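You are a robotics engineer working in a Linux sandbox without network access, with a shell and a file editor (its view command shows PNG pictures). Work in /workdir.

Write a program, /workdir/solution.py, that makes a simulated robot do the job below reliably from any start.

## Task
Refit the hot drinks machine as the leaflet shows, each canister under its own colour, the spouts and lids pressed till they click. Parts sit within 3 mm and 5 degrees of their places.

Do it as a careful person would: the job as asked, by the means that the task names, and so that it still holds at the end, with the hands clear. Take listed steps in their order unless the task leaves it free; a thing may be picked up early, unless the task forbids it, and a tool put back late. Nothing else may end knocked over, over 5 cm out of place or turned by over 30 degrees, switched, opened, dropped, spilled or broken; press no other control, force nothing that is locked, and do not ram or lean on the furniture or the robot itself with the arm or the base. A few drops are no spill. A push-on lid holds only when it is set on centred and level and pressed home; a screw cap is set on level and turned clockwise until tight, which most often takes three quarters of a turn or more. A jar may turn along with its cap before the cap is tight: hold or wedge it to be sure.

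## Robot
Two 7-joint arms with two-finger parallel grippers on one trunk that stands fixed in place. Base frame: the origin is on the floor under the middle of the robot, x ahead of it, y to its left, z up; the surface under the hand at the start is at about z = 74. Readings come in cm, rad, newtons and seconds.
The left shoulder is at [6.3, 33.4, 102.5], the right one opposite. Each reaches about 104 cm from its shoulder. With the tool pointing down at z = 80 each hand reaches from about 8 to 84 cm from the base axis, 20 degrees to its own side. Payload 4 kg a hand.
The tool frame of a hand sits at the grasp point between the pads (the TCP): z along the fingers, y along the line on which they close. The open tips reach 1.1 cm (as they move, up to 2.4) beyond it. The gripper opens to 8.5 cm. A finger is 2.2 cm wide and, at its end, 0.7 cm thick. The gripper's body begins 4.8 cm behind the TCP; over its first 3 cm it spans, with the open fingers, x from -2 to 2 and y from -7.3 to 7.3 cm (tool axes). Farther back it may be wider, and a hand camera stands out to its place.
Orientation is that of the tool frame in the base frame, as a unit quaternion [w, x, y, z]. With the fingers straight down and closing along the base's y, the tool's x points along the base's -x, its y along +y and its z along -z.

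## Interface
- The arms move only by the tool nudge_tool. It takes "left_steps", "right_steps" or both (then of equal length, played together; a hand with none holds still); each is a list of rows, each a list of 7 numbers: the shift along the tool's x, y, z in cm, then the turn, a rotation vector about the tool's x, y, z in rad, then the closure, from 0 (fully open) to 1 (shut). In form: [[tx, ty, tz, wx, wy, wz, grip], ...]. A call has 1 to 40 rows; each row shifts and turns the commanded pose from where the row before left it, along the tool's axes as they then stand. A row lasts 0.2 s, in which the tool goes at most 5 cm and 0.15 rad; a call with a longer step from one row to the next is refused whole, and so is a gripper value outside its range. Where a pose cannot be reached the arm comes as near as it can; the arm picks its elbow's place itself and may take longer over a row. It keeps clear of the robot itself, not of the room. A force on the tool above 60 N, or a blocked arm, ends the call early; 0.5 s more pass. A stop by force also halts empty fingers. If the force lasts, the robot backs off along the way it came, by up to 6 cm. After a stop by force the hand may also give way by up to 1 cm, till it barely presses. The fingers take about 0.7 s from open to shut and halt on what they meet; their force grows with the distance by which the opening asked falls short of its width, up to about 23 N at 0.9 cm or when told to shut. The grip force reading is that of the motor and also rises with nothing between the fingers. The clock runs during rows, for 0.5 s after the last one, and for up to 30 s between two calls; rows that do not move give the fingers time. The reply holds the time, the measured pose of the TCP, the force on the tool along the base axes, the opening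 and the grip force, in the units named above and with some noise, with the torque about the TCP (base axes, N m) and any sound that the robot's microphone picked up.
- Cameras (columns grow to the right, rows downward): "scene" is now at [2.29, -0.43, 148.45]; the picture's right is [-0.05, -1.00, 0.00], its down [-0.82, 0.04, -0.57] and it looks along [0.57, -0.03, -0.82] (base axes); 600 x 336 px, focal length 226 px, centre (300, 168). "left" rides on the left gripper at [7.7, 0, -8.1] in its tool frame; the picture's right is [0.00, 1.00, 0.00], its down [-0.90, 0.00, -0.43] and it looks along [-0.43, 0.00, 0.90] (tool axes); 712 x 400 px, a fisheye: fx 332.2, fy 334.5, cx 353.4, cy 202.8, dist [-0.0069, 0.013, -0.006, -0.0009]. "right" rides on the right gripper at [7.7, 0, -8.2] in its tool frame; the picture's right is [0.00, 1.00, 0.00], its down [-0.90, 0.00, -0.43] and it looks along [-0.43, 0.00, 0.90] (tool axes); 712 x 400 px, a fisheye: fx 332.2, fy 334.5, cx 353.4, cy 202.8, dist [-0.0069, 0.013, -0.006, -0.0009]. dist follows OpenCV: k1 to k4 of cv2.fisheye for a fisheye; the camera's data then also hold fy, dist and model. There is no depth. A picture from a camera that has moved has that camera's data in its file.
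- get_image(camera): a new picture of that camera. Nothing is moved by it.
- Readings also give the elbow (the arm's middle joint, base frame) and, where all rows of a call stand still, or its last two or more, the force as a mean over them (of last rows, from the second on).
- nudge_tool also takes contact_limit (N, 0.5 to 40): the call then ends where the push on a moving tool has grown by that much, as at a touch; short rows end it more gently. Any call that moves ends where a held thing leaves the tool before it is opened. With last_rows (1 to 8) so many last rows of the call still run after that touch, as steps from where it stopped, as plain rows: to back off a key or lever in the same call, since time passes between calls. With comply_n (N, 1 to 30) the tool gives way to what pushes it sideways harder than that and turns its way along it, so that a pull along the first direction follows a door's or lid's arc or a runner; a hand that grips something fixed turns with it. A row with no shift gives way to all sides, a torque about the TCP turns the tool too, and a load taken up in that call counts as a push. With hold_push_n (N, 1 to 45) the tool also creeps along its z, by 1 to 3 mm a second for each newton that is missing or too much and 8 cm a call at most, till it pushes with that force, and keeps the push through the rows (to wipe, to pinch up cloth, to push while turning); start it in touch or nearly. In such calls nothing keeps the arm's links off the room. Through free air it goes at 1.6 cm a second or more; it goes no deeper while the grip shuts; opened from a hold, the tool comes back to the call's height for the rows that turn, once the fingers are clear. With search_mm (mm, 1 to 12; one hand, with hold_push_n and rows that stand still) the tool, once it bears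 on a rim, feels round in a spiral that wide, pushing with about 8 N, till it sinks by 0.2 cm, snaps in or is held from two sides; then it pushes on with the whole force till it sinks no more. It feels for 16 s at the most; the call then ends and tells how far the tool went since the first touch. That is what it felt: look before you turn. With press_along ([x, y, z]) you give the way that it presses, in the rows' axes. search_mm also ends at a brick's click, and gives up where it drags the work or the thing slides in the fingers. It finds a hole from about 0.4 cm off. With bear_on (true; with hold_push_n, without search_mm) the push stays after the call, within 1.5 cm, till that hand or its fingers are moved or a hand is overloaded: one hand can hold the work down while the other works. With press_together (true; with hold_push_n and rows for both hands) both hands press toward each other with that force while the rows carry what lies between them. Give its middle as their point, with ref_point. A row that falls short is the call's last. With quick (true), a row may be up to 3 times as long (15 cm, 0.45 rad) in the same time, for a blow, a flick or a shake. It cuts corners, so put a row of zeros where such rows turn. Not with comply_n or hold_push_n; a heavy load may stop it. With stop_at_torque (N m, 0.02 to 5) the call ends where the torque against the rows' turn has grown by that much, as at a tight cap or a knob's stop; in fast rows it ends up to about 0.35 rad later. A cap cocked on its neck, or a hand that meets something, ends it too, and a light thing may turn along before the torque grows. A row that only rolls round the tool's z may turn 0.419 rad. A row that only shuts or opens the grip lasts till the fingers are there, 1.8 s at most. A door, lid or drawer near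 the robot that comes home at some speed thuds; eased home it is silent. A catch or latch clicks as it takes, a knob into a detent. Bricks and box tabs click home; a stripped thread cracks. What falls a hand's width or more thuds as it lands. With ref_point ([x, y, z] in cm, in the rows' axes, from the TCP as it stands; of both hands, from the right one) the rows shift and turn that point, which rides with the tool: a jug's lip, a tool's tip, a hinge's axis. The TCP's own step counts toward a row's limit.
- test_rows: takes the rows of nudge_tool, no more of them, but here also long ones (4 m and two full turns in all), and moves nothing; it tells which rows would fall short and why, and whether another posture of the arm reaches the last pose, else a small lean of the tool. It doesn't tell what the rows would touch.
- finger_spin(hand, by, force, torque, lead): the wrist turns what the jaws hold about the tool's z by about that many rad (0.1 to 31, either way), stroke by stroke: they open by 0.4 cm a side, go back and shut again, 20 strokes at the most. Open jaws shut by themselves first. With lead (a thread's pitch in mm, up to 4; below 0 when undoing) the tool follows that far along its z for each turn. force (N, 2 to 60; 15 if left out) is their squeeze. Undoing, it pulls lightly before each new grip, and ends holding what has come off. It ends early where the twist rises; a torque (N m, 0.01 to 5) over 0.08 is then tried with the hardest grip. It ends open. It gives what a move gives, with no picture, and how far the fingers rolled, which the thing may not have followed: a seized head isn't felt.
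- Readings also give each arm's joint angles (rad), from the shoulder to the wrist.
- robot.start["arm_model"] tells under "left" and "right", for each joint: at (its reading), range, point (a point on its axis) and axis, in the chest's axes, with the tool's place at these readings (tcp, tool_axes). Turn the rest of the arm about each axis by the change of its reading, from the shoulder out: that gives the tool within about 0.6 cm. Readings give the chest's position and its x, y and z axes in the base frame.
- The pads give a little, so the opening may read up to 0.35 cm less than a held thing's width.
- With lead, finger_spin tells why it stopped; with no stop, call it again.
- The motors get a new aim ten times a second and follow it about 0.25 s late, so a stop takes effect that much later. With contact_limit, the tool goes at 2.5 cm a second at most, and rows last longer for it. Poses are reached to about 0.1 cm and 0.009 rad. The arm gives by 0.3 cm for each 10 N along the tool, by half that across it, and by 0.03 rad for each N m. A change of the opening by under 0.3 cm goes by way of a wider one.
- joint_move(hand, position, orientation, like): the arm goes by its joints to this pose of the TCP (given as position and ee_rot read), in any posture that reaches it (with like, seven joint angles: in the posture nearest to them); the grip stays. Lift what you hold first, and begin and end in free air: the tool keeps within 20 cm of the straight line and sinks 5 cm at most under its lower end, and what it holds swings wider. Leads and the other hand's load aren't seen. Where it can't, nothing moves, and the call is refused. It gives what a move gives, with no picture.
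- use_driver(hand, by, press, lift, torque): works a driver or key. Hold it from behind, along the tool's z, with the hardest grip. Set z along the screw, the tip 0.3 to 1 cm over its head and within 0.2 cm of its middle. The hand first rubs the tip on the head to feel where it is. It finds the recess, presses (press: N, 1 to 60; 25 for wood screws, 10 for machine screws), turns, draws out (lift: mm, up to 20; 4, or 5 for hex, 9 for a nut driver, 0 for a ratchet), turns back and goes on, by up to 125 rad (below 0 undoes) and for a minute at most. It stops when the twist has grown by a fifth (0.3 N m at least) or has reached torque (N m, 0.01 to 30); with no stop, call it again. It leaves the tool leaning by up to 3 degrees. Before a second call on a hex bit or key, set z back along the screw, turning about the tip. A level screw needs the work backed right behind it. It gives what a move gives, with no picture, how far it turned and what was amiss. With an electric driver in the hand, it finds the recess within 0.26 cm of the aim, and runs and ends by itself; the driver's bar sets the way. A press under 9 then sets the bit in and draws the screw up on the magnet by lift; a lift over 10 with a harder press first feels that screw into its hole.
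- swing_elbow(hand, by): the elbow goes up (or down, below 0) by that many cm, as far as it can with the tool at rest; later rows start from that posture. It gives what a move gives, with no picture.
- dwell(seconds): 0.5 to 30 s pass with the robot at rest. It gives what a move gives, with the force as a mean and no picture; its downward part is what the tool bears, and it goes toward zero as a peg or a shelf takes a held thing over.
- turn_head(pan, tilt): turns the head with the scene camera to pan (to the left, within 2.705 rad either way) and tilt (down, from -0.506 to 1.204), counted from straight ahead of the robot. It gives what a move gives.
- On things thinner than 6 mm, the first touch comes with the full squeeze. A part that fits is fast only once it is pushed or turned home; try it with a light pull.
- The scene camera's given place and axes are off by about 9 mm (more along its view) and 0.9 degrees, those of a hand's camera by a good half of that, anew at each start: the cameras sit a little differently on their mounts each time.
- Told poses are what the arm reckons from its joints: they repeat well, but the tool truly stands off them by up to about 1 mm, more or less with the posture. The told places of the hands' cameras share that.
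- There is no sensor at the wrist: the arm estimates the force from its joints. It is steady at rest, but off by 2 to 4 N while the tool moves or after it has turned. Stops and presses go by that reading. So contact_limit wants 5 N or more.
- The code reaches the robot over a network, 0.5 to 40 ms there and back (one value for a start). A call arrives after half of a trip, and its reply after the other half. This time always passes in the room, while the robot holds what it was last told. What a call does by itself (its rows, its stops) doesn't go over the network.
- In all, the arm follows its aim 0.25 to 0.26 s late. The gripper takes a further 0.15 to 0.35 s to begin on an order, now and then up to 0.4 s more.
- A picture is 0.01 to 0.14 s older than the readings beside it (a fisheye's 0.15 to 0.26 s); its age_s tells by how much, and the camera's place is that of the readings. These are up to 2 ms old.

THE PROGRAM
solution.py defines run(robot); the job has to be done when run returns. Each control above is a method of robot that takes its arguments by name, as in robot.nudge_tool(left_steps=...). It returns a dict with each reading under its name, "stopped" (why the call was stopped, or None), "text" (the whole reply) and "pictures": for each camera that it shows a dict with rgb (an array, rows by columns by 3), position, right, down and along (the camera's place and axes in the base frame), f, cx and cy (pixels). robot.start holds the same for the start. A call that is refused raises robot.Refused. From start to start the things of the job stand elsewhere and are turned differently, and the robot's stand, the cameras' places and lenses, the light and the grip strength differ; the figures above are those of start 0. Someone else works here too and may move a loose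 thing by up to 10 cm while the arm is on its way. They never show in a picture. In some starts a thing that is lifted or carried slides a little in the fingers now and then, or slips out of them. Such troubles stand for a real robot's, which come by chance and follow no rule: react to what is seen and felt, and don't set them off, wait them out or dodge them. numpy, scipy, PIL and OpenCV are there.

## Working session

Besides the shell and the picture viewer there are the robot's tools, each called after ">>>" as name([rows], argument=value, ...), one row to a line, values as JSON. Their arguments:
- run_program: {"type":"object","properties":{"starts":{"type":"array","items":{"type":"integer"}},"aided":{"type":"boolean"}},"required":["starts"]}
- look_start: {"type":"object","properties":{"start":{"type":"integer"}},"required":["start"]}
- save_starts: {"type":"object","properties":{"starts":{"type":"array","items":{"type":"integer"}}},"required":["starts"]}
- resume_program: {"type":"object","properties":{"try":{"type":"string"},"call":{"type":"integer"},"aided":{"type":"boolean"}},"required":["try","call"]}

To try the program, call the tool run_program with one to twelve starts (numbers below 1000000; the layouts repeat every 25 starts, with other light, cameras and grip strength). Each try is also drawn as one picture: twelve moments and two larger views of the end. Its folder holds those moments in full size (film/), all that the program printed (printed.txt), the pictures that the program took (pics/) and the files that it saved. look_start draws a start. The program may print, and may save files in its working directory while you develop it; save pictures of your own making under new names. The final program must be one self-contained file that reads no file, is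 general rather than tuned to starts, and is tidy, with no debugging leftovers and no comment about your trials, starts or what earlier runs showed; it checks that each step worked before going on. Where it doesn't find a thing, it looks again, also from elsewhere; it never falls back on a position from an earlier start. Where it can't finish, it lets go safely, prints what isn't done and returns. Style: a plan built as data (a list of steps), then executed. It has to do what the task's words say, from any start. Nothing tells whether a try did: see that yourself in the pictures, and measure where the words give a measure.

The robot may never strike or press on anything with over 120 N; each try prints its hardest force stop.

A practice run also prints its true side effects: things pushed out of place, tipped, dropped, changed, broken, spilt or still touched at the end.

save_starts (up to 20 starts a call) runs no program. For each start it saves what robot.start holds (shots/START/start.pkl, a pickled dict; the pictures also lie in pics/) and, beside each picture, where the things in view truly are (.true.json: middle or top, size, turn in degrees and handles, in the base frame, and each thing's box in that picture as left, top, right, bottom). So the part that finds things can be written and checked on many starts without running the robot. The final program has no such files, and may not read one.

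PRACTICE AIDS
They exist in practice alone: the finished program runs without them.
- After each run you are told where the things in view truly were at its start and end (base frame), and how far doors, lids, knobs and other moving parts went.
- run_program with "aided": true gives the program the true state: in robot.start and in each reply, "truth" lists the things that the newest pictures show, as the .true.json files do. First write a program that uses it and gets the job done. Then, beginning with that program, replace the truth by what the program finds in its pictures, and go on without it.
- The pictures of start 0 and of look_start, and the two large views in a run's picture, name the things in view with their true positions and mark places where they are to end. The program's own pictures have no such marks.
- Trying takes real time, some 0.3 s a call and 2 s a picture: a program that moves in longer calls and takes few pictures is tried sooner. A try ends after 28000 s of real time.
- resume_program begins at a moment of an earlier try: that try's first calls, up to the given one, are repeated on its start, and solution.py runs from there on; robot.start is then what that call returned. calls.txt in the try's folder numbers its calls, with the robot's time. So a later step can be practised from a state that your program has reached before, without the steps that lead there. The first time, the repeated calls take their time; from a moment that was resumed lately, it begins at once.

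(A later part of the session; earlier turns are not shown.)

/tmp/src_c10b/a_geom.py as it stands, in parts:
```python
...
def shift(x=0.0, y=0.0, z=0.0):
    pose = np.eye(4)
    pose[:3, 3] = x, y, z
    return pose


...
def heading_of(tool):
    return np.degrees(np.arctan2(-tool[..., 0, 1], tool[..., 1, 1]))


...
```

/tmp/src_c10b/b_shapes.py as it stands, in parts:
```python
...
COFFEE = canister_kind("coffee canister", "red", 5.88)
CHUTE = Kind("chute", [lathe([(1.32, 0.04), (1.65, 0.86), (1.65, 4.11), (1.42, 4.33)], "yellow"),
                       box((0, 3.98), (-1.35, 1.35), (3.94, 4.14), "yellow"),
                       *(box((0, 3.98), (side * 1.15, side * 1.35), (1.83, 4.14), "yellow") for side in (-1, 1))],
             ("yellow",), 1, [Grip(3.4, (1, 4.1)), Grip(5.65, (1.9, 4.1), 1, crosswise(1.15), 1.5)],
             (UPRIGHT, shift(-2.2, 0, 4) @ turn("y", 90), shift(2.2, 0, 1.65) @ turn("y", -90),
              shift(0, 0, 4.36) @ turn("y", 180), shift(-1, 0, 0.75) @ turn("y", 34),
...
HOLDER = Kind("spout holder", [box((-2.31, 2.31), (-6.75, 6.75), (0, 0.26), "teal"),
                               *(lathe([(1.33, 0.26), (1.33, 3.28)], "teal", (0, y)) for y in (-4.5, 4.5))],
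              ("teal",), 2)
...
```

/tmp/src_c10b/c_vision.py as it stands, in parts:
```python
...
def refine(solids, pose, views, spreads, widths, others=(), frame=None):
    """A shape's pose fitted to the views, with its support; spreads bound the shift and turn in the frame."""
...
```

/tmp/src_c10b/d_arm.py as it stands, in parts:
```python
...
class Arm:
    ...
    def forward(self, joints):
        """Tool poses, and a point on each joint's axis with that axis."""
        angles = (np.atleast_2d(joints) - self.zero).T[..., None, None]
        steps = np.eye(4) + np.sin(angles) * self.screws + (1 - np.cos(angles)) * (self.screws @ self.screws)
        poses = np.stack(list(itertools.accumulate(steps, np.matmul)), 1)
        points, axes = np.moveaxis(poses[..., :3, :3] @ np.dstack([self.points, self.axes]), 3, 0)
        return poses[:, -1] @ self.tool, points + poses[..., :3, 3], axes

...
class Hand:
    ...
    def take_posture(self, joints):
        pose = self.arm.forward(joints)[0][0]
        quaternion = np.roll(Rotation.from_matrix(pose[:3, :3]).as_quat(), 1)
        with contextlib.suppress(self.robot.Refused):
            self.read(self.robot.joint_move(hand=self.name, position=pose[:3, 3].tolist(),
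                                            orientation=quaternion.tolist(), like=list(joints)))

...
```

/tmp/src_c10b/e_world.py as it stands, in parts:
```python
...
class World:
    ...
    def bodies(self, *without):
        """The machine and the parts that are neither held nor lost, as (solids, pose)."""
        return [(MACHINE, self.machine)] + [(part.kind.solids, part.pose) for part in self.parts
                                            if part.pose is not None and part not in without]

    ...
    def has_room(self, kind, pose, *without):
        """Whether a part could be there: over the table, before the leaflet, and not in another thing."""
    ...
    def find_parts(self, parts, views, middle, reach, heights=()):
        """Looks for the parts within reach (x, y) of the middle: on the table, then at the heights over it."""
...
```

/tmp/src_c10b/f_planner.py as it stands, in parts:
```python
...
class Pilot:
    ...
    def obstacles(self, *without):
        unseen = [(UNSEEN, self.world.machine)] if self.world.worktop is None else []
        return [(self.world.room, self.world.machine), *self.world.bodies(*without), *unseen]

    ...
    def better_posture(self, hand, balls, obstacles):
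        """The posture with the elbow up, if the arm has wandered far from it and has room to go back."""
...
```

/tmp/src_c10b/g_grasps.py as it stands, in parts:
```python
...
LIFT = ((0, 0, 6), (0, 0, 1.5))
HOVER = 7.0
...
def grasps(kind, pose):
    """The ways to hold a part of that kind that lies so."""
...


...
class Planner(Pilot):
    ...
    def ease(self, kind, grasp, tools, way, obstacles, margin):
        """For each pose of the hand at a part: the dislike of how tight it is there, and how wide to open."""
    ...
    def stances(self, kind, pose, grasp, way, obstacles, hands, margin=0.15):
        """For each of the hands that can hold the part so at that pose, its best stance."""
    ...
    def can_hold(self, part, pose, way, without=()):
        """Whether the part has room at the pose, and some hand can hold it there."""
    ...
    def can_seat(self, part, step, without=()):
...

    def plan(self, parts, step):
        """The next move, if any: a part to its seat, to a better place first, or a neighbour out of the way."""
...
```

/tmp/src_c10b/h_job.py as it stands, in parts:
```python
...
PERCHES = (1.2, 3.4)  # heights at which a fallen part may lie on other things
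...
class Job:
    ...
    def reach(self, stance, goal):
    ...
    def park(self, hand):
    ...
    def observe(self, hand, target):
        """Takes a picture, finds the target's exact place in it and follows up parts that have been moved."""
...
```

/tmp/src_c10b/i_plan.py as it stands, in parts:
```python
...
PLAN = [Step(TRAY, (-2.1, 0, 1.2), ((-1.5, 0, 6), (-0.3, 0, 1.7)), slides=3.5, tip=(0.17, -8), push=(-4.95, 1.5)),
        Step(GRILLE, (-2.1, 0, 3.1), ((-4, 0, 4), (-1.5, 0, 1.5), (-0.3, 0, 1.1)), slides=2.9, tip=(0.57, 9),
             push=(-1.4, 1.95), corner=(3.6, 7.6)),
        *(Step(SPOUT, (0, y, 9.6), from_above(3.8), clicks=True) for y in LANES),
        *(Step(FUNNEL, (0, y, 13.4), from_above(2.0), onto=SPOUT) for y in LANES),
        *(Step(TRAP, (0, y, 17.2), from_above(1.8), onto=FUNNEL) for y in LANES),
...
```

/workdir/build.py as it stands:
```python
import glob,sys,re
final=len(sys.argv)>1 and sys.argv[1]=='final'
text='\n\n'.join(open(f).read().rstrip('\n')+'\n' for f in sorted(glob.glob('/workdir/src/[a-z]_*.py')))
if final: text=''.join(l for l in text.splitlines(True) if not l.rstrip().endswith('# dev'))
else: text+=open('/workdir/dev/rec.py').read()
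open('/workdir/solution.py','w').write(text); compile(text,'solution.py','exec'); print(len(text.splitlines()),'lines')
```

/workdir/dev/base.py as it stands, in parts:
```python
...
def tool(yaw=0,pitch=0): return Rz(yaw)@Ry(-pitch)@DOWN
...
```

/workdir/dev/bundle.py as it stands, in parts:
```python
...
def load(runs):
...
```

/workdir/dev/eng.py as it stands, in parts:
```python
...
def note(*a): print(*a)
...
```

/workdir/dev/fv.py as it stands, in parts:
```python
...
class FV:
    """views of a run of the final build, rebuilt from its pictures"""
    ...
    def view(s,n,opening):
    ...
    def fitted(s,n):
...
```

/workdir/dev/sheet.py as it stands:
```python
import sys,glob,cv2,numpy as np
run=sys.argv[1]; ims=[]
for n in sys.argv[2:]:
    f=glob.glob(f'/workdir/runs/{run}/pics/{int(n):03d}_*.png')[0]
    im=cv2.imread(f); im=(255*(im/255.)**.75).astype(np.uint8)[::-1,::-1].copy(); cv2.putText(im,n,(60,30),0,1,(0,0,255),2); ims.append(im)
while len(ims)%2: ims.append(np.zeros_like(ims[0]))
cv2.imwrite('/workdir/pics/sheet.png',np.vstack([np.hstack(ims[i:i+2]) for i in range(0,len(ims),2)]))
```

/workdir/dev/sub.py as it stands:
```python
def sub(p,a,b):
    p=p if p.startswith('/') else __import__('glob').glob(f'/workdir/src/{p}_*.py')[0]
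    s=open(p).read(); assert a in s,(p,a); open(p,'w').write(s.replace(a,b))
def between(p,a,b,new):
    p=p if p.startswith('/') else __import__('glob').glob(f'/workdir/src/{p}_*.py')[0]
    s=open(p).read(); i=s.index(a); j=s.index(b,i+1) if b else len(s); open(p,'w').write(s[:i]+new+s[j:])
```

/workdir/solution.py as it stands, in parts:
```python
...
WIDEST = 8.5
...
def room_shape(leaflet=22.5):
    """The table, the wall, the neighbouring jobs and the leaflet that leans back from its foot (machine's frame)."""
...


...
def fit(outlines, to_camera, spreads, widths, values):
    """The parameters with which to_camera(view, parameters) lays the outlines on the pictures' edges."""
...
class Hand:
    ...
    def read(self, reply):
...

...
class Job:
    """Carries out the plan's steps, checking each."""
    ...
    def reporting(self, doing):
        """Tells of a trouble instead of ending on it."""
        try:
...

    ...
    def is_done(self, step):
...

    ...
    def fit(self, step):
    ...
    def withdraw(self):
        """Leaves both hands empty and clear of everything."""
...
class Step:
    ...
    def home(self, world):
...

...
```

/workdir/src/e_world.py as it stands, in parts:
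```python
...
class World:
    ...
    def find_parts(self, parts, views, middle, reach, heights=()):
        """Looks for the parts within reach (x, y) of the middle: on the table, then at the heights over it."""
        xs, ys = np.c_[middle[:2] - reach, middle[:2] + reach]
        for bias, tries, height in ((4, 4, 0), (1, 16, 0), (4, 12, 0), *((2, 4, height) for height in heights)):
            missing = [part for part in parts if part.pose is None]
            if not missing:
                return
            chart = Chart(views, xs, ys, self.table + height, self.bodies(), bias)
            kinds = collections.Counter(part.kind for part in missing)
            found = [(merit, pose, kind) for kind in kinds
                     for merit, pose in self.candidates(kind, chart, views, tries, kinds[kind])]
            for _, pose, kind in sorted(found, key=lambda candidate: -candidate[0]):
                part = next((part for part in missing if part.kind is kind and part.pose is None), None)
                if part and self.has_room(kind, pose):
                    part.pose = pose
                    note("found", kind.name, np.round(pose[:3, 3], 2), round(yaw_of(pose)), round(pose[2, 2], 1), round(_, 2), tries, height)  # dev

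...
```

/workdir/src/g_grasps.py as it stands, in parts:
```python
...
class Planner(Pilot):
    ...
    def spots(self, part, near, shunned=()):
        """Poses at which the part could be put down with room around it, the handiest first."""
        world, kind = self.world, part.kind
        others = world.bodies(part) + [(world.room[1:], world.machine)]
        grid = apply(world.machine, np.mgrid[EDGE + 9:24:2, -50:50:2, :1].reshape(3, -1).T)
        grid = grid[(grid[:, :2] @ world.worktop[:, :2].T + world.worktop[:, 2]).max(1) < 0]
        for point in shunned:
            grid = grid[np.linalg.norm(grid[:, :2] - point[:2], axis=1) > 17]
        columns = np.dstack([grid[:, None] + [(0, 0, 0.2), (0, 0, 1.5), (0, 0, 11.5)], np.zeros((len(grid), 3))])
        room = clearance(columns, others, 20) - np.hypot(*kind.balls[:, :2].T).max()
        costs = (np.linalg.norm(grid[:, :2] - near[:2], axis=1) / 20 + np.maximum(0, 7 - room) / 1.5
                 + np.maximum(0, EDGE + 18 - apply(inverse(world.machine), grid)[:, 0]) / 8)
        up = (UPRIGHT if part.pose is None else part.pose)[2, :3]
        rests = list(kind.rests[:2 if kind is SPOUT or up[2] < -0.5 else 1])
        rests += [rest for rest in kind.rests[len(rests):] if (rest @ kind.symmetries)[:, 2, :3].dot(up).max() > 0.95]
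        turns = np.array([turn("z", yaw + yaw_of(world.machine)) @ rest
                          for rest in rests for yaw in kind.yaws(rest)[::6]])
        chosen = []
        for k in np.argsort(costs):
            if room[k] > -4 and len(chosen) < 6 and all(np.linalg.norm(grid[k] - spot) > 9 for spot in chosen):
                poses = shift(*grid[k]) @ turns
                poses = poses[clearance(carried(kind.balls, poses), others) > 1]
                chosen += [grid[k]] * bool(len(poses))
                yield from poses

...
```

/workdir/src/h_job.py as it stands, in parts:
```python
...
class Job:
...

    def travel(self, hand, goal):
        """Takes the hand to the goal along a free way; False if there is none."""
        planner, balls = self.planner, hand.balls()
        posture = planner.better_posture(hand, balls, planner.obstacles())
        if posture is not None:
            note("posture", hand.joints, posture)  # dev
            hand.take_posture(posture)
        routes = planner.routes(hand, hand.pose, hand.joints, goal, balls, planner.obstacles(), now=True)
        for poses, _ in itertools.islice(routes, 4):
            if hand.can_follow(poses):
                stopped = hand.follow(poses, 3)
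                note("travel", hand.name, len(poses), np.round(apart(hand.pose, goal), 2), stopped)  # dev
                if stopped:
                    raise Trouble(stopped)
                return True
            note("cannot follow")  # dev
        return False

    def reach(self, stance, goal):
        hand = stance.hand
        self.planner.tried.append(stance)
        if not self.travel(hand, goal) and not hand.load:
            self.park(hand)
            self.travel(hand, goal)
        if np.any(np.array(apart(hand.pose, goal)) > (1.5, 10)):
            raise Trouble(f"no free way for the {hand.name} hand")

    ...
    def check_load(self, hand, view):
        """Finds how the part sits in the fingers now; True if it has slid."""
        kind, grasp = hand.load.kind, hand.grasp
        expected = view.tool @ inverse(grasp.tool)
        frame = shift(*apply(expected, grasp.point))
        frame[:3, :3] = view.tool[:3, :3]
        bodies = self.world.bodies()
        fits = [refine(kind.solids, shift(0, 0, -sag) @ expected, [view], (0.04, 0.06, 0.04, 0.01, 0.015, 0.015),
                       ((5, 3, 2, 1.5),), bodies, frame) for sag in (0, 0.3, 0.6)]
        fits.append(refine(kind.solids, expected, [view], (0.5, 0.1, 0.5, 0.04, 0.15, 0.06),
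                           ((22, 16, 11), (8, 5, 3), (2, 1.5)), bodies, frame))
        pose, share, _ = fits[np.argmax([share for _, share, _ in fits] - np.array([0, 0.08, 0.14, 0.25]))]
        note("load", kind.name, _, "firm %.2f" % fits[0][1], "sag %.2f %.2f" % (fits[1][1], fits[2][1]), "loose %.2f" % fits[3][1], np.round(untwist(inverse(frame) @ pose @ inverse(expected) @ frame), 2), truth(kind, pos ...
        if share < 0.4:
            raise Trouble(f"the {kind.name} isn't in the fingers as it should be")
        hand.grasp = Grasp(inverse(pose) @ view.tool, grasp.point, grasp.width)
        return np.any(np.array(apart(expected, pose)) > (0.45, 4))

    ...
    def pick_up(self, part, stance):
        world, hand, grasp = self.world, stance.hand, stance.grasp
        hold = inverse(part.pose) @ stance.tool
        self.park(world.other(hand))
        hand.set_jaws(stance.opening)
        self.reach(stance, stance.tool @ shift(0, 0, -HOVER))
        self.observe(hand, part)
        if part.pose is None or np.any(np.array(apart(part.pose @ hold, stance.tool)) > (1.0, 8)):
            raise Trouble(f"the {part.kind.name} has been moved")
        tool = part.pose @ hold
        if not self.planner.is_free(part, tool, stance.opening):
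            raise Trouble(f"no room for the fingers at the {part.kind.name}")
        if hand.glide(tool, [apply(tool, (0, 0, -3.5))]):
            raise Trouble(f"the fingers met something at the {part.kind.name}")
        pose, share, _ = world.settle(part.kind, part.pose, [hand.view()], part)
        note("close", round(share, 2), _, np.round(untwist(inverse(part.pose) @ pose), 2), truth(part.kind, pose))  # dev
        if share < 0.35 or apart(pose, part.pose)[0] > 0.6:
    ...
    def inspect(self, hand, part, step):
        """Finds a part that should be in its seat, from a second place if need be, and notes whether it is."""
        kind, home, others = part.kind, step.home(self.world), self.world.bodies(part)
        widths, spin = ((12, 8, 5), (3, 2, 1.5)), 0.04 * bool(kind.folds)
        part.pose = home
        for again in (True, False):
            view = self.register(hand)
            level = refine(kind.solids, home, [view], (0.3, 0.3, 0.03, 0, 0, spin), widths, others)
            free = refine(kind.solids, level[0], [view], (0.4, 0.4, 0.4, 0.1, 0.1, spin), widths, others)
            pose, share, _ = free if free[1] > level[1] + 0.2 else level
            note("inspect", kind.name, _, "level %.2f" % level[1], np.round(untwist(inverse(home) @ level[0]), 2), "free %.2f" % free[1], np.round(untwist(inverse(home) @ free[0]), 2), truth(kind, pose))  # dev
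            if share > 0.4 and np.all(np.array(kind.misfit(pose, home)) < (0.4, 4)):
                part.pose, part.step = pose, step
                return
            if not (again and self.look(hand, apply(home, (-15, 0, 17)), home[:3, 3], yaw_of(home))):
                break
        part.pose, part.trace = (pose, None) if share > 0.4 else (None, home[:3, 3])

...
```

```bash
cd /workdir; cat > /tmp/e1.py <<'EOF'
import sys; sys.path.insert(0,'/workdir/dev')
from sub import *
sub('h','''    def travel(self, hand, goal):
        """Takes the hand to the goal along a free way; False if there is none."""
        planner, balls = self.planner, hand.balls()
        posture = planner.better_posture(hand, balls, planner.obstacles())
        if posture is not None:
            note("posture", hand.joints, posture)  # dev
            hand.take_posture(posture)
        routes = planner.routes(hand, hand.pose, hand.joints, goal, balls, planner.obstacles(), now=True)
''','''    def raise_elbow(self, hand):
        posture = self.planner.better_posture(hand, hand.balls(), self.planner.obstacles())
        if posture is not None:
            note("posture", bool(hand.load), hand.joints, posture)  # dev
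            hand.take_posture(posture)

    def travel(self, hand, goal):
        """Takes the hand to the goal along a free way; False if there is none."""
        if not hand.load:  # a move by the joints would swing the load
            self.raise_elbow(hand)
        planner = self.planner
        routes = planner.routes(hand, hand.pose, hand.joints, goal, hand.balls(), planner.obstacles(), now=True)
''')
sub('h','''        if not self.travel(hand, goal) and not hand.load:
            self.park(hand)
            self.travel(hand, goal)
''','''        if not self.travel(hand, goal):
            make_room = self.raise_elbow if hand.load else self.park
            make_room(hand)
            self.travel(hand, goal)
''')
sub('h','''        self.reach(stance, stance.tool @ shift(0, 0, -HOVER))
        self.observe(hand, part)
''','''        self.reach(stance, stance.tool @ shift(0, 0, -HOVER))
        self.raise_elbow(hand)
        self.observe(hand, part)
''')
sub('h','''        bodies = self.world.bodies()
        fits = [refine(kind.solids, shift(0, 0, -sag) @ expected, [view], (0.04, 0.06, 0.04, 0.01, 0.015, 0.015),
''','''        bodies = self.world.bodies()
        spin = 0.07 if kind is CHUTE else 0.015  # its round body can roll between the pads
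        fits = [refine(kind.solids, shift(0, 0, -sag) @ expected, [view], (0.04, 0.06, 0.04, 0.01, 0.015, spin),
''')
sub('h','''        widths, spin = ((12, 8, 5), (3, 2, 1.5)), 0.04 * bool(kind.folds)
''','''        widths, spin = ((12, 8, 5), (3, 2, 1.5)), 0.08 if kind is CHUTE else 0.04 * bool(kind.folds)
''')
sub('e','''            for _, pose, kind in sorted(found, key=lambda candidate: -candidate[0]):
                part = next((part for part in missing if part.kind is kind and part.pose is None), None)
                if part and self.has_room(kind, pose):
''','''            props = [part for part in self.parts if height and part.kind is HOLDER]
            for _, pose, kind in sorted(found, key=lambda candidate: -candidate[0]):
                part = next((part for part in missing if part.kind is kind and part.pose is None), None)
                if part and self.has_room(kind, pose, *props):
''')
EOF
python3 /tmp/e1.py; python3 build.py; cat > dev/t11.py <<'EOF'
from fv import *
import time
F=FV('023_start224',224); W=F.W; J=F.job
F.fitted(9); part=next(p for p in W.parts if p.kind is COFFEE); part.pose=None
V=[F.view(n,7.6) for n in (318,321,324)]
spot=np.array([62,-3,W.table])
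W.find_parts([part],V,spot,(22,22),PERCHES)
print(part.pose)
for h in W.hands: h.joints=h.parked; h.pose=h.arm.forward(h.parked)[0][0]
t=time.time()
m=J.planner.plan([part],PLAN[9]); print(time.time()-t,m and (m.part.kind.name,m.final,m.cost,m.pick.hand.name,m.pick.grasp.width,m.pick.opening,m.pick.tool.round(2),m.place.part.round(2)))
EOF
dev/py t11.py; python3 dev/sheet.py 023_start224 318 321 324
```

```text
2016 lines
found coffee canister [65.12 -4.8  76.55] 134 0.4 0.75 4 1.2
[[-0.698 -0.265  0.665 65.118]
 [ 0.716 -0.255  0.65  -4.796]
 [-0.003  0.93   0.368 76.549]
 [ 0.     0.     0.     1.   ]]
15.574347257614136 None
```

View /workdir/pics/sheet.png

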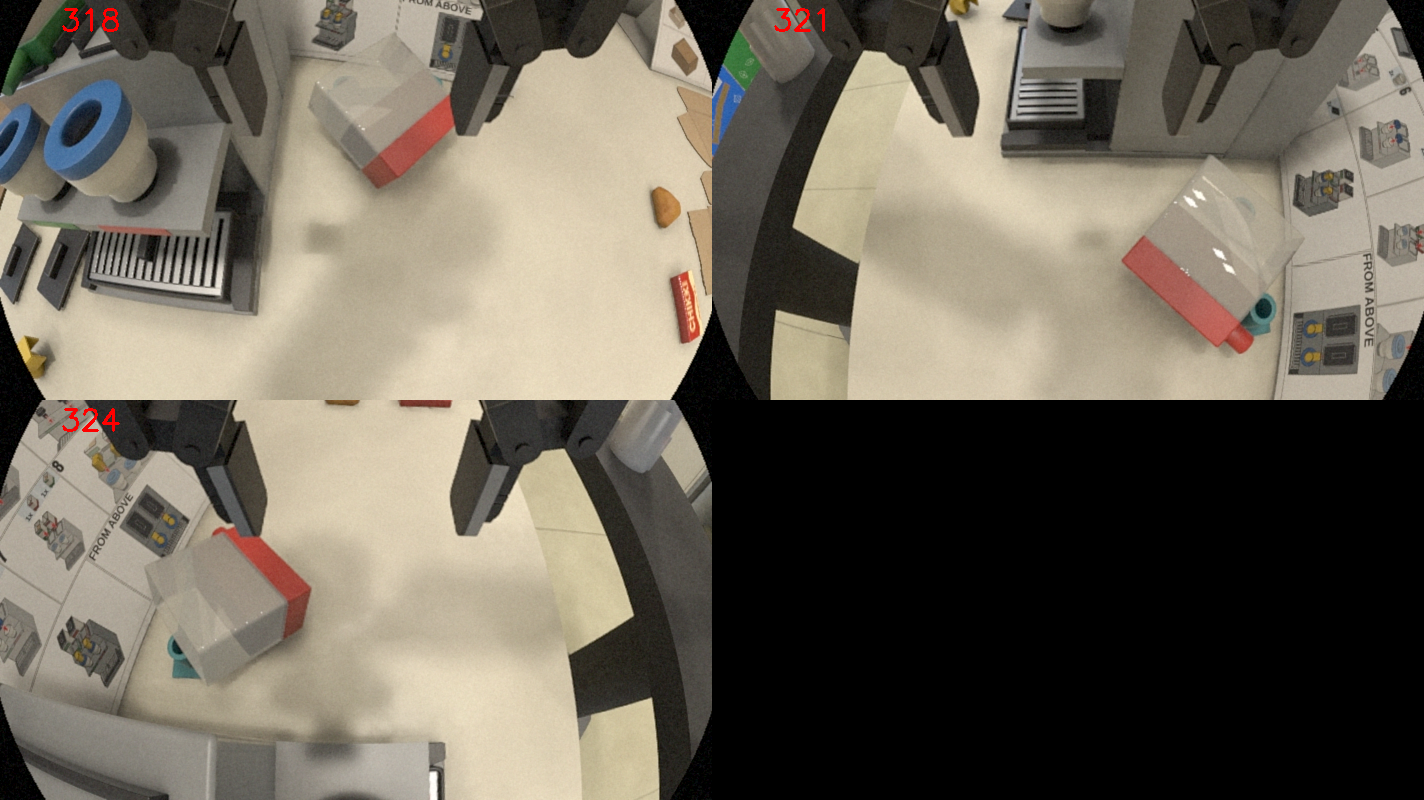

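```bash
cd /workdir; cat > dev/t12.py <<'EOF'
from fv import *
import time
F=FV('023_start224',224); W=F.W; J=F.job; P=J.planner
F.fitted(9); part=next(p for p in W.parts if p.kind is COFFEE); part.pose=pickle.load(open('/tmp/p224.pkl','rb'))
for h in W.hands: h.joints=h.parked; h.pose=h.arm.forward(h.parked)[0][0]
print(P.can_seat(part,PLAN[9]),P.can_hold(part,part.pose,LIFT))
obs=P.obstacles(part); way=np.array(LIFT,float)
for g in grasps(COFFEE,part.pose):
    tool=part.pose@g.tool
    if tool[2,2]<-0.3:
        c,o=P.ease(COFFEE,g,tool[None],way,obs,0.15)
        st=P.stances(COFFEE,part.pose,g,LIFT,obs,W.hands)
        if np.isfinite(c[0]): print(g.width,np.round(g.point,1),'cost %.1f'%g.cost,'down %.2f'%tool[2,2],'heading %d'%heading_of(tool),c.round(1),o,{h.name:round(s.cost,1) for h,s in st.items()})
EOF
dev/py t12.py | head -70
```

```text
True True
1.85 [-6.6  0.   1.5] cost 4.3 down -0.60 heading -45 [0.] [3.9] {}
1.85 [-6.6  0.   1.5] cost 4.3 down -0.60 heading -45 [0.] [3.9] {}
1.85 [-6.6  0.   1.5] cost 4.4 down -0.60 heading -45 [0.] [3.9] {}
1.85 [-6.6  0.   1.5] cost 4.5 down -0.60 heading -45 [0.] [3.9] {}
1.85 [-6.6  0.   1.5] cost 4.3 down -0.67 heading -45 [0.1] [3.9] {}
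1.85 [-6.6  0.   1.5] cost 4.3 down -0.67 heading -45 [0.] [3.9] {}
1.85 [-6.6  0.   1.5] cost 4.4 down -0.67 heading -45 [0.] [3.9] {}
1.85 [-6.6  0.   1.5] cost 4.6 down -0.67 heading -45 [0.] [3.9] {}
1.85 [-6.6  0.   1.5] cost 4.3 down -0.74 heading -45 [0.] [3.9] {}
1.85 [-6.6  0.   1.5] cost 4.4 down -0.74 heading -45 [0.] [3.9] {}
1.85 [-6.6  0.   1.5] cost 4.8 down -0.74 heading -45 [0.] [3.9] {}
1.85 [-6.6  0.   1.5] cost 4.3 down -0.79 heading -45 [0.] [3.9] {'right': np.float64(1.5)}
1.85 [-6.6  0.   1.5] cost 4.5 down -0.79 heading -45 [0.] [3.9] {'right': np.float64(1.5)}
1.85 [-6.6  0.   1.5] cost 4.9 down -0.79 heading -45 [0.] [3.9] {'right': np.float64(1.5)}
1.85 [-6.6  0.   1.5] cost 4.3 down -0.85 heading -45 [0.] [3.9] {'right': np.float64(0.8)}
1.85 [-6.6  0.   1.5] cost 4.7 down -0.85 heading -45 [0.] [3.9] {'right': np.float64(0.8)}
1.85 [-6.6  0.   1.5] cost 5.2 down -0.85 heading -45 [0.] [3.9] {'right': np.float64(0.8)}
1.85 [-6.6  0.   1.5] cost 5.0 down -0.90 heading -45 [0.] [3.9] {'right': np.float64(0.7)}
1.85 [-6.6  0.   1.5] cost 5.7 down -0.90 heading -45 [0.] [3.9] {'right': np.float64(0.7)}
1.85 [-6.6  0.   1.5] cost 5.3 down -0.92 heading -45 [0.] [3.9] {'right': np.float64(0.6)}
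1.85 [-6.6  0.   1.5] cost 6.2 down -0.92 heading -45 [0.] [3.9] {'right': np.float64(0.6)}
1.85 [-6.6  0.   1.5] cost 5.3 down -0.92 heading 134 [0.] [3.9] {'right': np.float64(0.8)}
1.85 [-6.6  0.   1.5] cost 6.2 down -0.92 heading 134 [0.] [3.9] {'right': np.float64(0.8)}
1.85 [-6.6  0.   1.5] cost 5.0 down -0.90 heading 134 [0.] [3.9] {'right': np.float64(0.9)}
1.85 [-6.6  0.   1.5] cost 5.7 down -0.90 heading 134 [0.] [3.9] {'right': np.float64(0.9)}
1.85 [-6.6  0.   1.5] cost 4.3 down -0.85 heading 134 [0.] [3.9] {'right': np.float64(1.0)}
1.85 [-6.6  0.   1.5] cost 4.7 down -0.85 heading 134 [0.] [3.9] {'right': np.float64(1.0)}
1.85 [-6.6  0.   1.5] cost 5.2 down -0.85 heading 134 [0.] [3.9] {'right': np.float64(1.0)}
1.85 [-6.6  0.   1.5] cost 4.3 down -0.79 heading 134 [0.] [3.9] {'right': np.float64(1.7)}
1.85 [-6.6  0.   1.5] cost 4.5 down -0.79 heading 134 [0.] [3.9] {'right': np.float64(1.7)}
1.85 [-6.6  0.   1.5] cost 4.9 down -0.79 heading 134 [0.] [3.9] {'right': np.float64(1.8)}
1.85 [-6.6  0.   1.5] cost 4.3 down -0.74 heading 134 [1.1] [3.9] {}
1.85 [-6.6  0.   1.5] cost 4.4 down -0.74 heading 134 [1.1] [3.9] {}
1.85 [-6.6  0.   1.5] cost 4.8 down -0.74 heading 134 [1.] [3.9] {}
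1.85 [-6.6  0.6  1.5] cost 5.4 down -0.93 heading -45 [0.] [3.9] {'right': np.float64(0.5)}
1.85 [-6.6  0.6  1.5] cost 5.4 down -0.93 heading 134 [0.] [3.9] {'right': np.float64(0.7)}
1.85 [-6.6  0.6  1.5] cost 6.3 down -0.93 heading -45 [0.] [3.9] {'right': np.float64(0.5)}
1.85 [-6.6  0.6  1.5] cost 6.3 down -0.93 heading 134 [0.] [3.9] {'right': np.float64(0.7)}
1.85 [-6.6  0.6  1.5] cost 4.3 down -0.90 heading 134 [0.] [3.9] {'right': np.float64(0.9)}
1.85 [-6.6  0.6  1.5] cost 4.7 down -0.90 heading 134 [0.] [3.9] {'right': np.float64(0.9)}
1.85 [-6.6  0.6  1.5] cost 5.3 down -0.90 heading 134 [0.] [3.9] {'right': np.float64(0.9)}
1.85 [-6.6  0.6  1.5] cost 6.2 down -0.90 heading 134 [0.] [3.9] {'right': np.float64(0.9)}
1.85 [-6.6  0.6  1.5] cost 4.4 down -0.79 heading 134 [0.] [3.9] {'right': np.float64(1.7)}
1.85 [-6.6  0.6  1.5] cost 4.8 down -0.79 heading 134 [0.] [3.9] {'right': np.float64(1.7)}
1.85 [-6.6  0.6  1.5] cost 5.2 down -0.79 heading 134 [0.] [3.9] {'right': np.float64(1.7)}
1.85 [-6.6  0.6  1.5] cost 4.3 down -0.66 heading -45 [0.] [3.9] {}
1.85 [-6.6  0.6  1.5] cost 4.3 down -0.66 heading -45 [0.] [3.9] {}
1.85 [-6.6  0.6  1.5] cost 4.5 down -0.66 heading -45 [0.] [3.9] {}
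1.85 [-6.6  0.6  1.5] cost 4.8 down -0.66 heading -45 [0.] [3.9] {}
1.85 [-6.6  0.6  1.5] cost 4.4 down -0.79 heading -45 [0.] [3.9] {'right': np.float64(1.5)}
1.85 [-6.6  0.6  1.5] cost 4.8 down -0.79 heading -45 [0.] [3.9] {'right': np.float64(1.5)}
1.85 [-6.6  0.6  1.5] cost 5.2 down -0.79 heading -45 [0.] [3.9] {'right': np.float64(1.5)}
1.85 [-6.6  0.6  1.5] cost 4.3 down -0.90 heading -45 [0.] [3.9] {'right': np.float64(0.7)}
1.85 [-6.6  0.6  1.5] cost 4.7 down -0.90 heading -45 [0.] [3.9] {'right': np.float64(0.7)}
1.85 [-6.6  0.6  1.5] cost 5.3 down -0.90 heading -45 [0.] [3.9] {'right': np.float64(0.7)}
1.85 [-6.6  0.6  1.5] cost 6.2 down -0.90 heading -45 [0.] [3.9] {'right': np.float64(0.6)}
```

```bash
cd /workdir; cat > /tmp/e2.py <<'EOF'
import sys; sys.path.insert(0,'/workdir/dev')
from sub import *
sub('g','''.dot(up).max() > 0.95]''','''.dot(up).max() > 0.8]''')
EOF
python3 /tmp/e2.py; python3 build.py; dev/py t11.py; cat runs/023_start224/calls.txt | sed -n 305,330p
```

```text
2016 lines
found coffee canister [65.12 -4.8  76.55] 134 0.4 0.75 4 1.2
[[-0.698 -0.265  0.665 65.118]
 [ 0.716 -0.255  0.65  -4.796]
 [-0.003  0.93   0.368 76.549]
 [ 0.     0.     0.     1.   ]]
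44.51386284828186 ('coffee canister', False, np.float64(6.1647856875035245), 'right', 1.85, np.float64(3.9), array([[ 0.74, -0.67,  0.06, 70.48],
       [-0.62, -0.65,  0.44, -9.43],
       [-0.25, -0.37, -0.89, 79.2 ],
       [ 0.  ,  0.  ,  0.  ,  1.  ]]), array([[ 0.5 ,  0.  , -0.87, 57.33],
       [-0.87,  0.  , -0.5 , -3.32],
       [ 0.  ,  1.  ,  0.  , 76.73],
       [ 0.  ,  0.  ,  0.  ,  1.  ]]))
305 695.3 s test_rows
306 701.0 s nudge_tool
307 703.9 s joint_move
308 704.0 s test_rows
309 706.7 s nudge_tool
310 706.7 s get_image
311 707.0 s test_rows
312 715.5 s nudge_tool
313 715.5 s get_image
314 719.2 s joint_move
315 719.3 s test_rows
316 723.4 s nudge_tool
317 723.4 s get_image
318 746.4 s test_rows
319 750.5 s nudge_tool
320 750.5 s get_image
321 753.0 s joint_move
322 753.1 s test_rows
323 755.4 s nudge_tool
324 755.4 s get_image
325 755.6 s test_rows
326 760.8 s nudge_tool
327 760.8 s get_image
328 790.8 s test_rows
329 793.9 s nudge_tool
330 793.9 s get_image
```

```bash
cd /workdir; cat build.py; sed -n '/^def snapshot/,/^# ---/p' solution.py | head -90; tail -30 solution.py; sed -n 285,306p runs/023_start224/calls.txt
```

```text
import glob,sys,re
final=len(sys.argv)>1 and sys.argv[1]=='final'
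text='\n\n'.join(open(f).read().rstrip('\n')+'\n' for f in sorted(glob.glob('/workdir/src/[a-z]_*.py')))
if final: text=''.join(l for l in text.splitlines(True) if not l.rstrip().endswith('# dev'))
else: text+=open('/workdir/dev/rec.py').read()
open('/workdir/solution.py','w').write(text); compile(text,'solution.py','exec'); print(len(text.splitlines()),'lines')
def snapshot(job):
    w = job.world
    with open('worlds.pkl', 'ab') as f:
        _pickle.dump(dict(call=len(RECORDER.log), machine=w.machine, worktop=w.worktop, leaflet=w.room[-1].corners[0, 0], parts=[(p.kind.name, p.pose, p.step and PLAN.index(p.step)) for p in w.parts],
            hands=[dict(pose=h.pose, joints=h.joints, mount=h.mount, opening=h.opening, closure=h.closure, load=h.load and w.parts.index(h.load), grasp=h.grasp and (h.grasp.tool, h.grasp.point, h.grasp.width)) for h in w.hands], failures=[]), f)
class _Recorder:
    truth = []
    def __init__(s, robot): s._r = robot; s.start = robot.start; s.Refused = robot.Refused; s.log = []; s.spent = {}
    def __getattr__(s, name):
        def call(**k):
            t = _time.time()
            try: r = getattr(s._r, name)(**k)
            except s._r.Refused as e: s.log.append((name, k, ('refused', str(e)))); raise
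            s.spent[name] = s.spent.get(name, 0) + _time.time() - t
            s.log.append((name, k, r))
            if name == 'get_image': s.truth = r.get('truth') or []
            if 'time_s' in r: s.now = r['time_s']
            return r
        return call
def run(robot):
    np.set_printoptions(suppress=True, linewidth=200, precision=3)
    global RECORDER
    rec = RECORDER = _Recorder(robot); t = _time.time(); rec.now = 0
    try: _run(rec)
    except Exception: _traceback.print_exc(); print(_traceback.format_exc())
    print('real %.0f s, sim %.0f s, calls %d' % (_time.time() - t, rec.now, len(rec.log)), {k: round(v) for k, v in rec.spent.items()})
    def pack(r):
        if not isinstance(r, dict) or not r.get('pictures'): return r
        return {**r, 'pictures': {c: {**p, 'rgb': cv2.imencode('.png', np.asarray(p['rgb'], np.uint8))[1]} for c, p in r['pictures'].items()}}
    _pickle.dump((pack(robot.start), [(n, k, pack(r)) for n, k, r in rec.log]), open('log.pkl', 'wb'))
def snapshot(job):
    w = job.world
    with open('worlds.pkl', 'ab') as f:
        _pickle.dump(dict(call=len(RECORDER.log), machine=w.machine, worktop=w.worktop, leaflet=w.room[-1].corners[0, 0], parts=[(p.kind.name, p.pose, p.step and PLAN.index(p.step)) for p in w.parts],
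            hands=[dict(pose=h.pose, joints=h.joints, mount=h.mount, opening=h.opening, closure=h.closure, load=h.load and w.parts.index(h.load), grasp=h.grasp and (h.grasp.tool, h.grasp.point, h.grasp.width)) for h in w.hands], failures=[]), f)
class _Recorder:
    truth = []
    def __init__(s, robot): s._r = robot; s.start = robot.start; s.Refused = robot.Refused; s.log = []; s.spent = {}
    def __getattr__(s, name):
        def call(**k):
            t = _time.time()
            try: r = getattr(s._r, name)(**k)
            except s._r.Refused as e: s.log.append((name, k, ('refused', str(e)))); raise
            s.spent[name] = s.spent.get(name, 0) + _time.time() - t
            s.log.append((name, k, r))
            if name == 'get_image': s.truth = r.get('truth') or []
            if 'time_s' in r: s.now = r['time_s']
            return r
        return call
def run(robot):
    np.set_printoptions(suppress=True, linewidth=200, precision=3)
    global RECORDER
    rec = RECORDER = _Recorder(robot); t = _time.time(); rec.now = 0
    try: _run(rec)
    except Exception: _traceback.print_exc(); print(_traceback.format_exc())
    print('real %.0f s, sim %.0f s, calls %d' % (_time.time() - t, rec.now, len(rec.log)), {k: round(v) for k, v in rec.spent.items()})
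    def pack(r):
        if not isinstance(r, dict) or not r.get('pictures'): return r
        return {**r, 'pictures': {c: {**p, 'rgb': cv2.imencode('.png', np.asarray(p['rgb'], np.uint8))[1]} for c, p in r['pictures'].items()}}
    _pickle.dump((pack(robot.start), [(n, k, pack(r)) for n, k, r in rec.log]), open('log.pkl', 'wb'))
285 640.8 s joint_move
286 640.9 s test_rows
287 649.5 s nudge_tool
288 650.8 s nudge_tool
289 650.8 s get_image
290 653.3 s joint_move
291 655.1 s test_rows
292 663.6 s nudge_tool
293 665.7 s nudge_tool
294 665.7 s get_image
295 665.8 s test_rows
296 669.3 s nudge_tool
297 672.7 s joint_move
298 672.7 s test_rows
299 678.2 s nudge_tool
300 678.2 s get_image
301 681.1 s joint_move
302 681.1 s test_rows
303 684.4 s nudge_tool
304 684.4 s get_image
305 695.3 s test_rows
306 701.0 s nudge_tool
```

```bash
cd /workdir; ls dev | tr '\n' ' '; grep -l "resume" dev/*.py; head -30 dev/rec.py
```

```text
ba.py base.py bundle.pkl bundle.py cal0.pkl cal0b.pkl cal0c.pkl cal_010_start1.pkl cal_011_start17.pkl cal_011_start18.pkl cal_011_start2.pkl cal_011_start20.pkl cal_011_start22.pkl cal_011_start4.pkl cal_011_start5.pkl cal_011_start7.pkl cal_011_start8.pkl cal_011_start9.pkl calls.py cam.py ch.py coarse.py det.py detdrop.py dims.py drop.py drop2.py drop3.py drops e1.py eng.py errs.py falltest.py fitm.py fitp.py fv.py kinsurvey.py lint.py loads loadtest.py lowtest.py machines.pkl mkdrops.py mkloads.py pics.py plantest.py prep.py py rd.py rec.py sheet.py slides.py slips.py slips2.py sub.py surveys t.py t1.py t10.py t11.py t12.py t2.py t3.py t4.py t5.py t6.py t7.py t8.py t9.py verdict.py 

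# ---- development recorder
import pickle as _pickle, time as _time, traceback as _traceback
_run = run
def note(*a):
    with open('notes.txt', 'a') as f: print('%4.0f #%d' % (RECORDER.now, len(RECORDER.log)), *a, file=f)
_NAMES = {'drip tray':'drip tray','drip grille':'grille','whipper spout':'spout','mixing funnel':'funnel','steam trap':'steam trap','tea canister':'tea canister','coffee canister':'coffee canister','powder chute':'chute','canister lid':'lid','spout holder':'spout holder'}
def truth(kind, pose):
    best = None
    c = apply(pose, (-1.35 * ('canister' in kind.name) + 1.2 * (kind.name == 'chute'), 0, {'drip tray':1.3,'grille':1,'spout':2.3,'funnel':2.2,'steam trap':.9,'chute':2.2,'lid':1.25}.get(kind.name, 5.25)))
    for t in RECORDER.truth:
        if _NAMES.get(t['name']) == kind.name:
            d = c - t['centre']
            if best is None or np.linalg.norm(d) < np.linalg.norm(best[0]): best = d, t
    if best is None: return ''
    return 'ERR %.2f %.2f %.2f yaw %.0f tilt %d' % (*best[0], wrap((yaw_of(pose) - best[1]['yaw'] - 90) * kind.folds) / max(1, kind.folds), best[1]['tilt'])
def snapshot(job):
    w = job.world
    with open('worlds.pkl', 'ab') as f:
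        _pickle.dump(dict(call=len(RECORDER.log), machine=w.machine, worktop=w.worktop, leaflet=w.room[-1].corners[0, 0], parts=[(p.kind.name, p.pose, p.step and PLAN.index(p.step)) for p in w.parts],
            hands=[dict(pose=h.pose, joints=h.joints, mount=h.mount, opening=h.opening, closure=h.closure, load=h.load and w.parts.index(h.load), grasp=h.grasp and (h.grasp.tool, h.grasp.point, h.grasp.width)) for h in w.hands], failures=[]), f)
class _Recorder:
    truth = []
    def __init__(s, robot): s._r = robot; s.start = robot.start; s.Refused = robot.Refused; s.log = []; s.spent = {}
    def __getattr__(s, name):
        def call(**k):
            t = _time.time()
            try: r = getattr(s._r, name)(**k)
            except s._r.Refused as e: s.log.append((name, k, ('refused', str(e)))); raise
```

```bash
cd /workdir; python3 build.py; cat >> solution.py <<'EOF'
def _run(robot):
    now = robot.start
    robot.start = _pickle.load(open('/workdir/shots/224/start.pkl', 'rb'))
    job = Job(robot, PLAN); W = job.world
    W.machine, m, ps, W.worktop, leaf = _pickle.load(open('/workdir/fv224.pkl', 'rb')); W.room = room_shape(leaf)
    for h, x in zip(W.hands, m): h.mount = x; h.read(now); h.closure = max(0, 1 - h.opening / WIDEST)
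    for p, x in zip(W.parts, ps): p.pose = x
    for step in PLAN[:9]:
        p = next(p for p in W.parts if p.kind is step.kind and p.step is None); p.pose = step.home(W); p.step = step
    part = next(p for p in W.parts if p.kind is COFFEE); part.pose = None; part.trace = np.array([62, -3, 74.])
    with job.reporting("giving up"):
        for step in PLAN[9:]:
            job.fit(step)
    job.withdraw()
    print([step.kind.name for step in PLAN if not job.is_done(step)])
EOF
cp /tmp/fv_023_start224.pkl /workdir/fv224.pkl
```

```text
2016 lines
```

>>> resume_program(try="023_start224", call=304)

```text
start 224: the program ran to its end; ended at 1094 s after 161 calls; force stops 0; side effects: none; picture: runs/026_start224/film.png
truly, at the start (base frame, cm): mixing funnel middle [60.9, 6.3, 76.2], turned -91.0 degrees; steam trap middle [52.9, 2.6, 74.9], turned -85.0 degrees; tea canister middle [66.9, 37.0, 79.2], turned -92.0 degrees; powder chute middle [40.2, 38.4, 76.2], turned -136.0 degrees; mixing funnel middle [55.4, -6.2, 76.2], turned -98.0 degrees; steam trap middle [63.1, -15.7, 74.9], turned -18.0 degrees; coffee canister middle [83.0, 46.9, 79.2], turned 70.0 degrees; powder chute middle [62.9, 46.9, 76.2], turned -84.0 degrees; drip tray middle [42.8, -8.7, 75.3], turned -81.0 degrees; drip grille middle [42.9, 15.8, 75.0], turned -99.0 degrees; whipper spout middle [80.0, 34.1, 76.3], turned -177.0 degrees; canister lid middle [52.7, 36.1, 75.2], turned -108.0 degrees; whipper spout middle [52.3, -14.5, 76.3], turned 99.0 degrees; canister lid middle [51.5, 47.0, 75.2], turned -109.0 degrees
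truly, at the end (base frame, cm): mixing funnel middle [56.8, 15.6, 89.6], turned -151.0 degrees; steam trap middle [56.8, 24.4, 92.1], turned -99.0 degrees; tea canister middle [65.6, 24.3, 98.8], turned -90.0 degrees; powder chute middle [57.9, 15.6, 94.5], turned -90.0 degrees; mixing funnel middle [56.8, 24.4, 89.6], turned 82.0 degrees; steam trap middle [56.8, 15.6, 92.1], turned -138.0 degrees; coffee canister middle [65.6, 15.6, 98.8], turned -90.0 degrees; powder chute middle [57.9, 24.4, 94.5], turned -90.0 degrees; drip tray middle [54.7, 19.9, 76.5], turned 90.0 degrees; drip grille middle [54.8, 19.9, 78.1], turned -90.0 degrees; whipper spout middle [56.8, 15.6, 85.9], turned -117.0 degrees; canister lid middle [66.9, 15.6, 104.8], turned -91.0 degrees; whipper spout middle [56.8, 24.4, 85.9], turned 114.0 degrees; canister lid middle [67.0, 24.3, 104.8], turned 90.0 degrees; snack box front wall middle [43.0, -70.0, 74.1], turned to 0.0 degrees (shut 90.0, open 0.0); snack box left front ear middle [43.1, -56.5, 74.1], turned to -0.0 degrees (shut 90.0, open 0.0)
truly, parts that move: snack box front wall turns from 90 (shut) to 0 (open) degrees: 0 at the start, 0 to 0 on the way, 0 at the end; snack box left front ear turns from 90 (shut) to 0 (open) degrees: -0 at the start, -0 to -0 on the way, -0 at the end; snack box right front ear turns from 90 (shut) to 0 (open) degrees: -0 at the start, -0 to -0 on the way, -0 at the end
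coffee canister: the coffee canister isn't in the fingers as it should be
[]
real 467 s, sim 1094 s, calls 161 {'test_rows': 15, 'nudge_tool': 216, 'get_image': 53, 'joint_move': 25}
```

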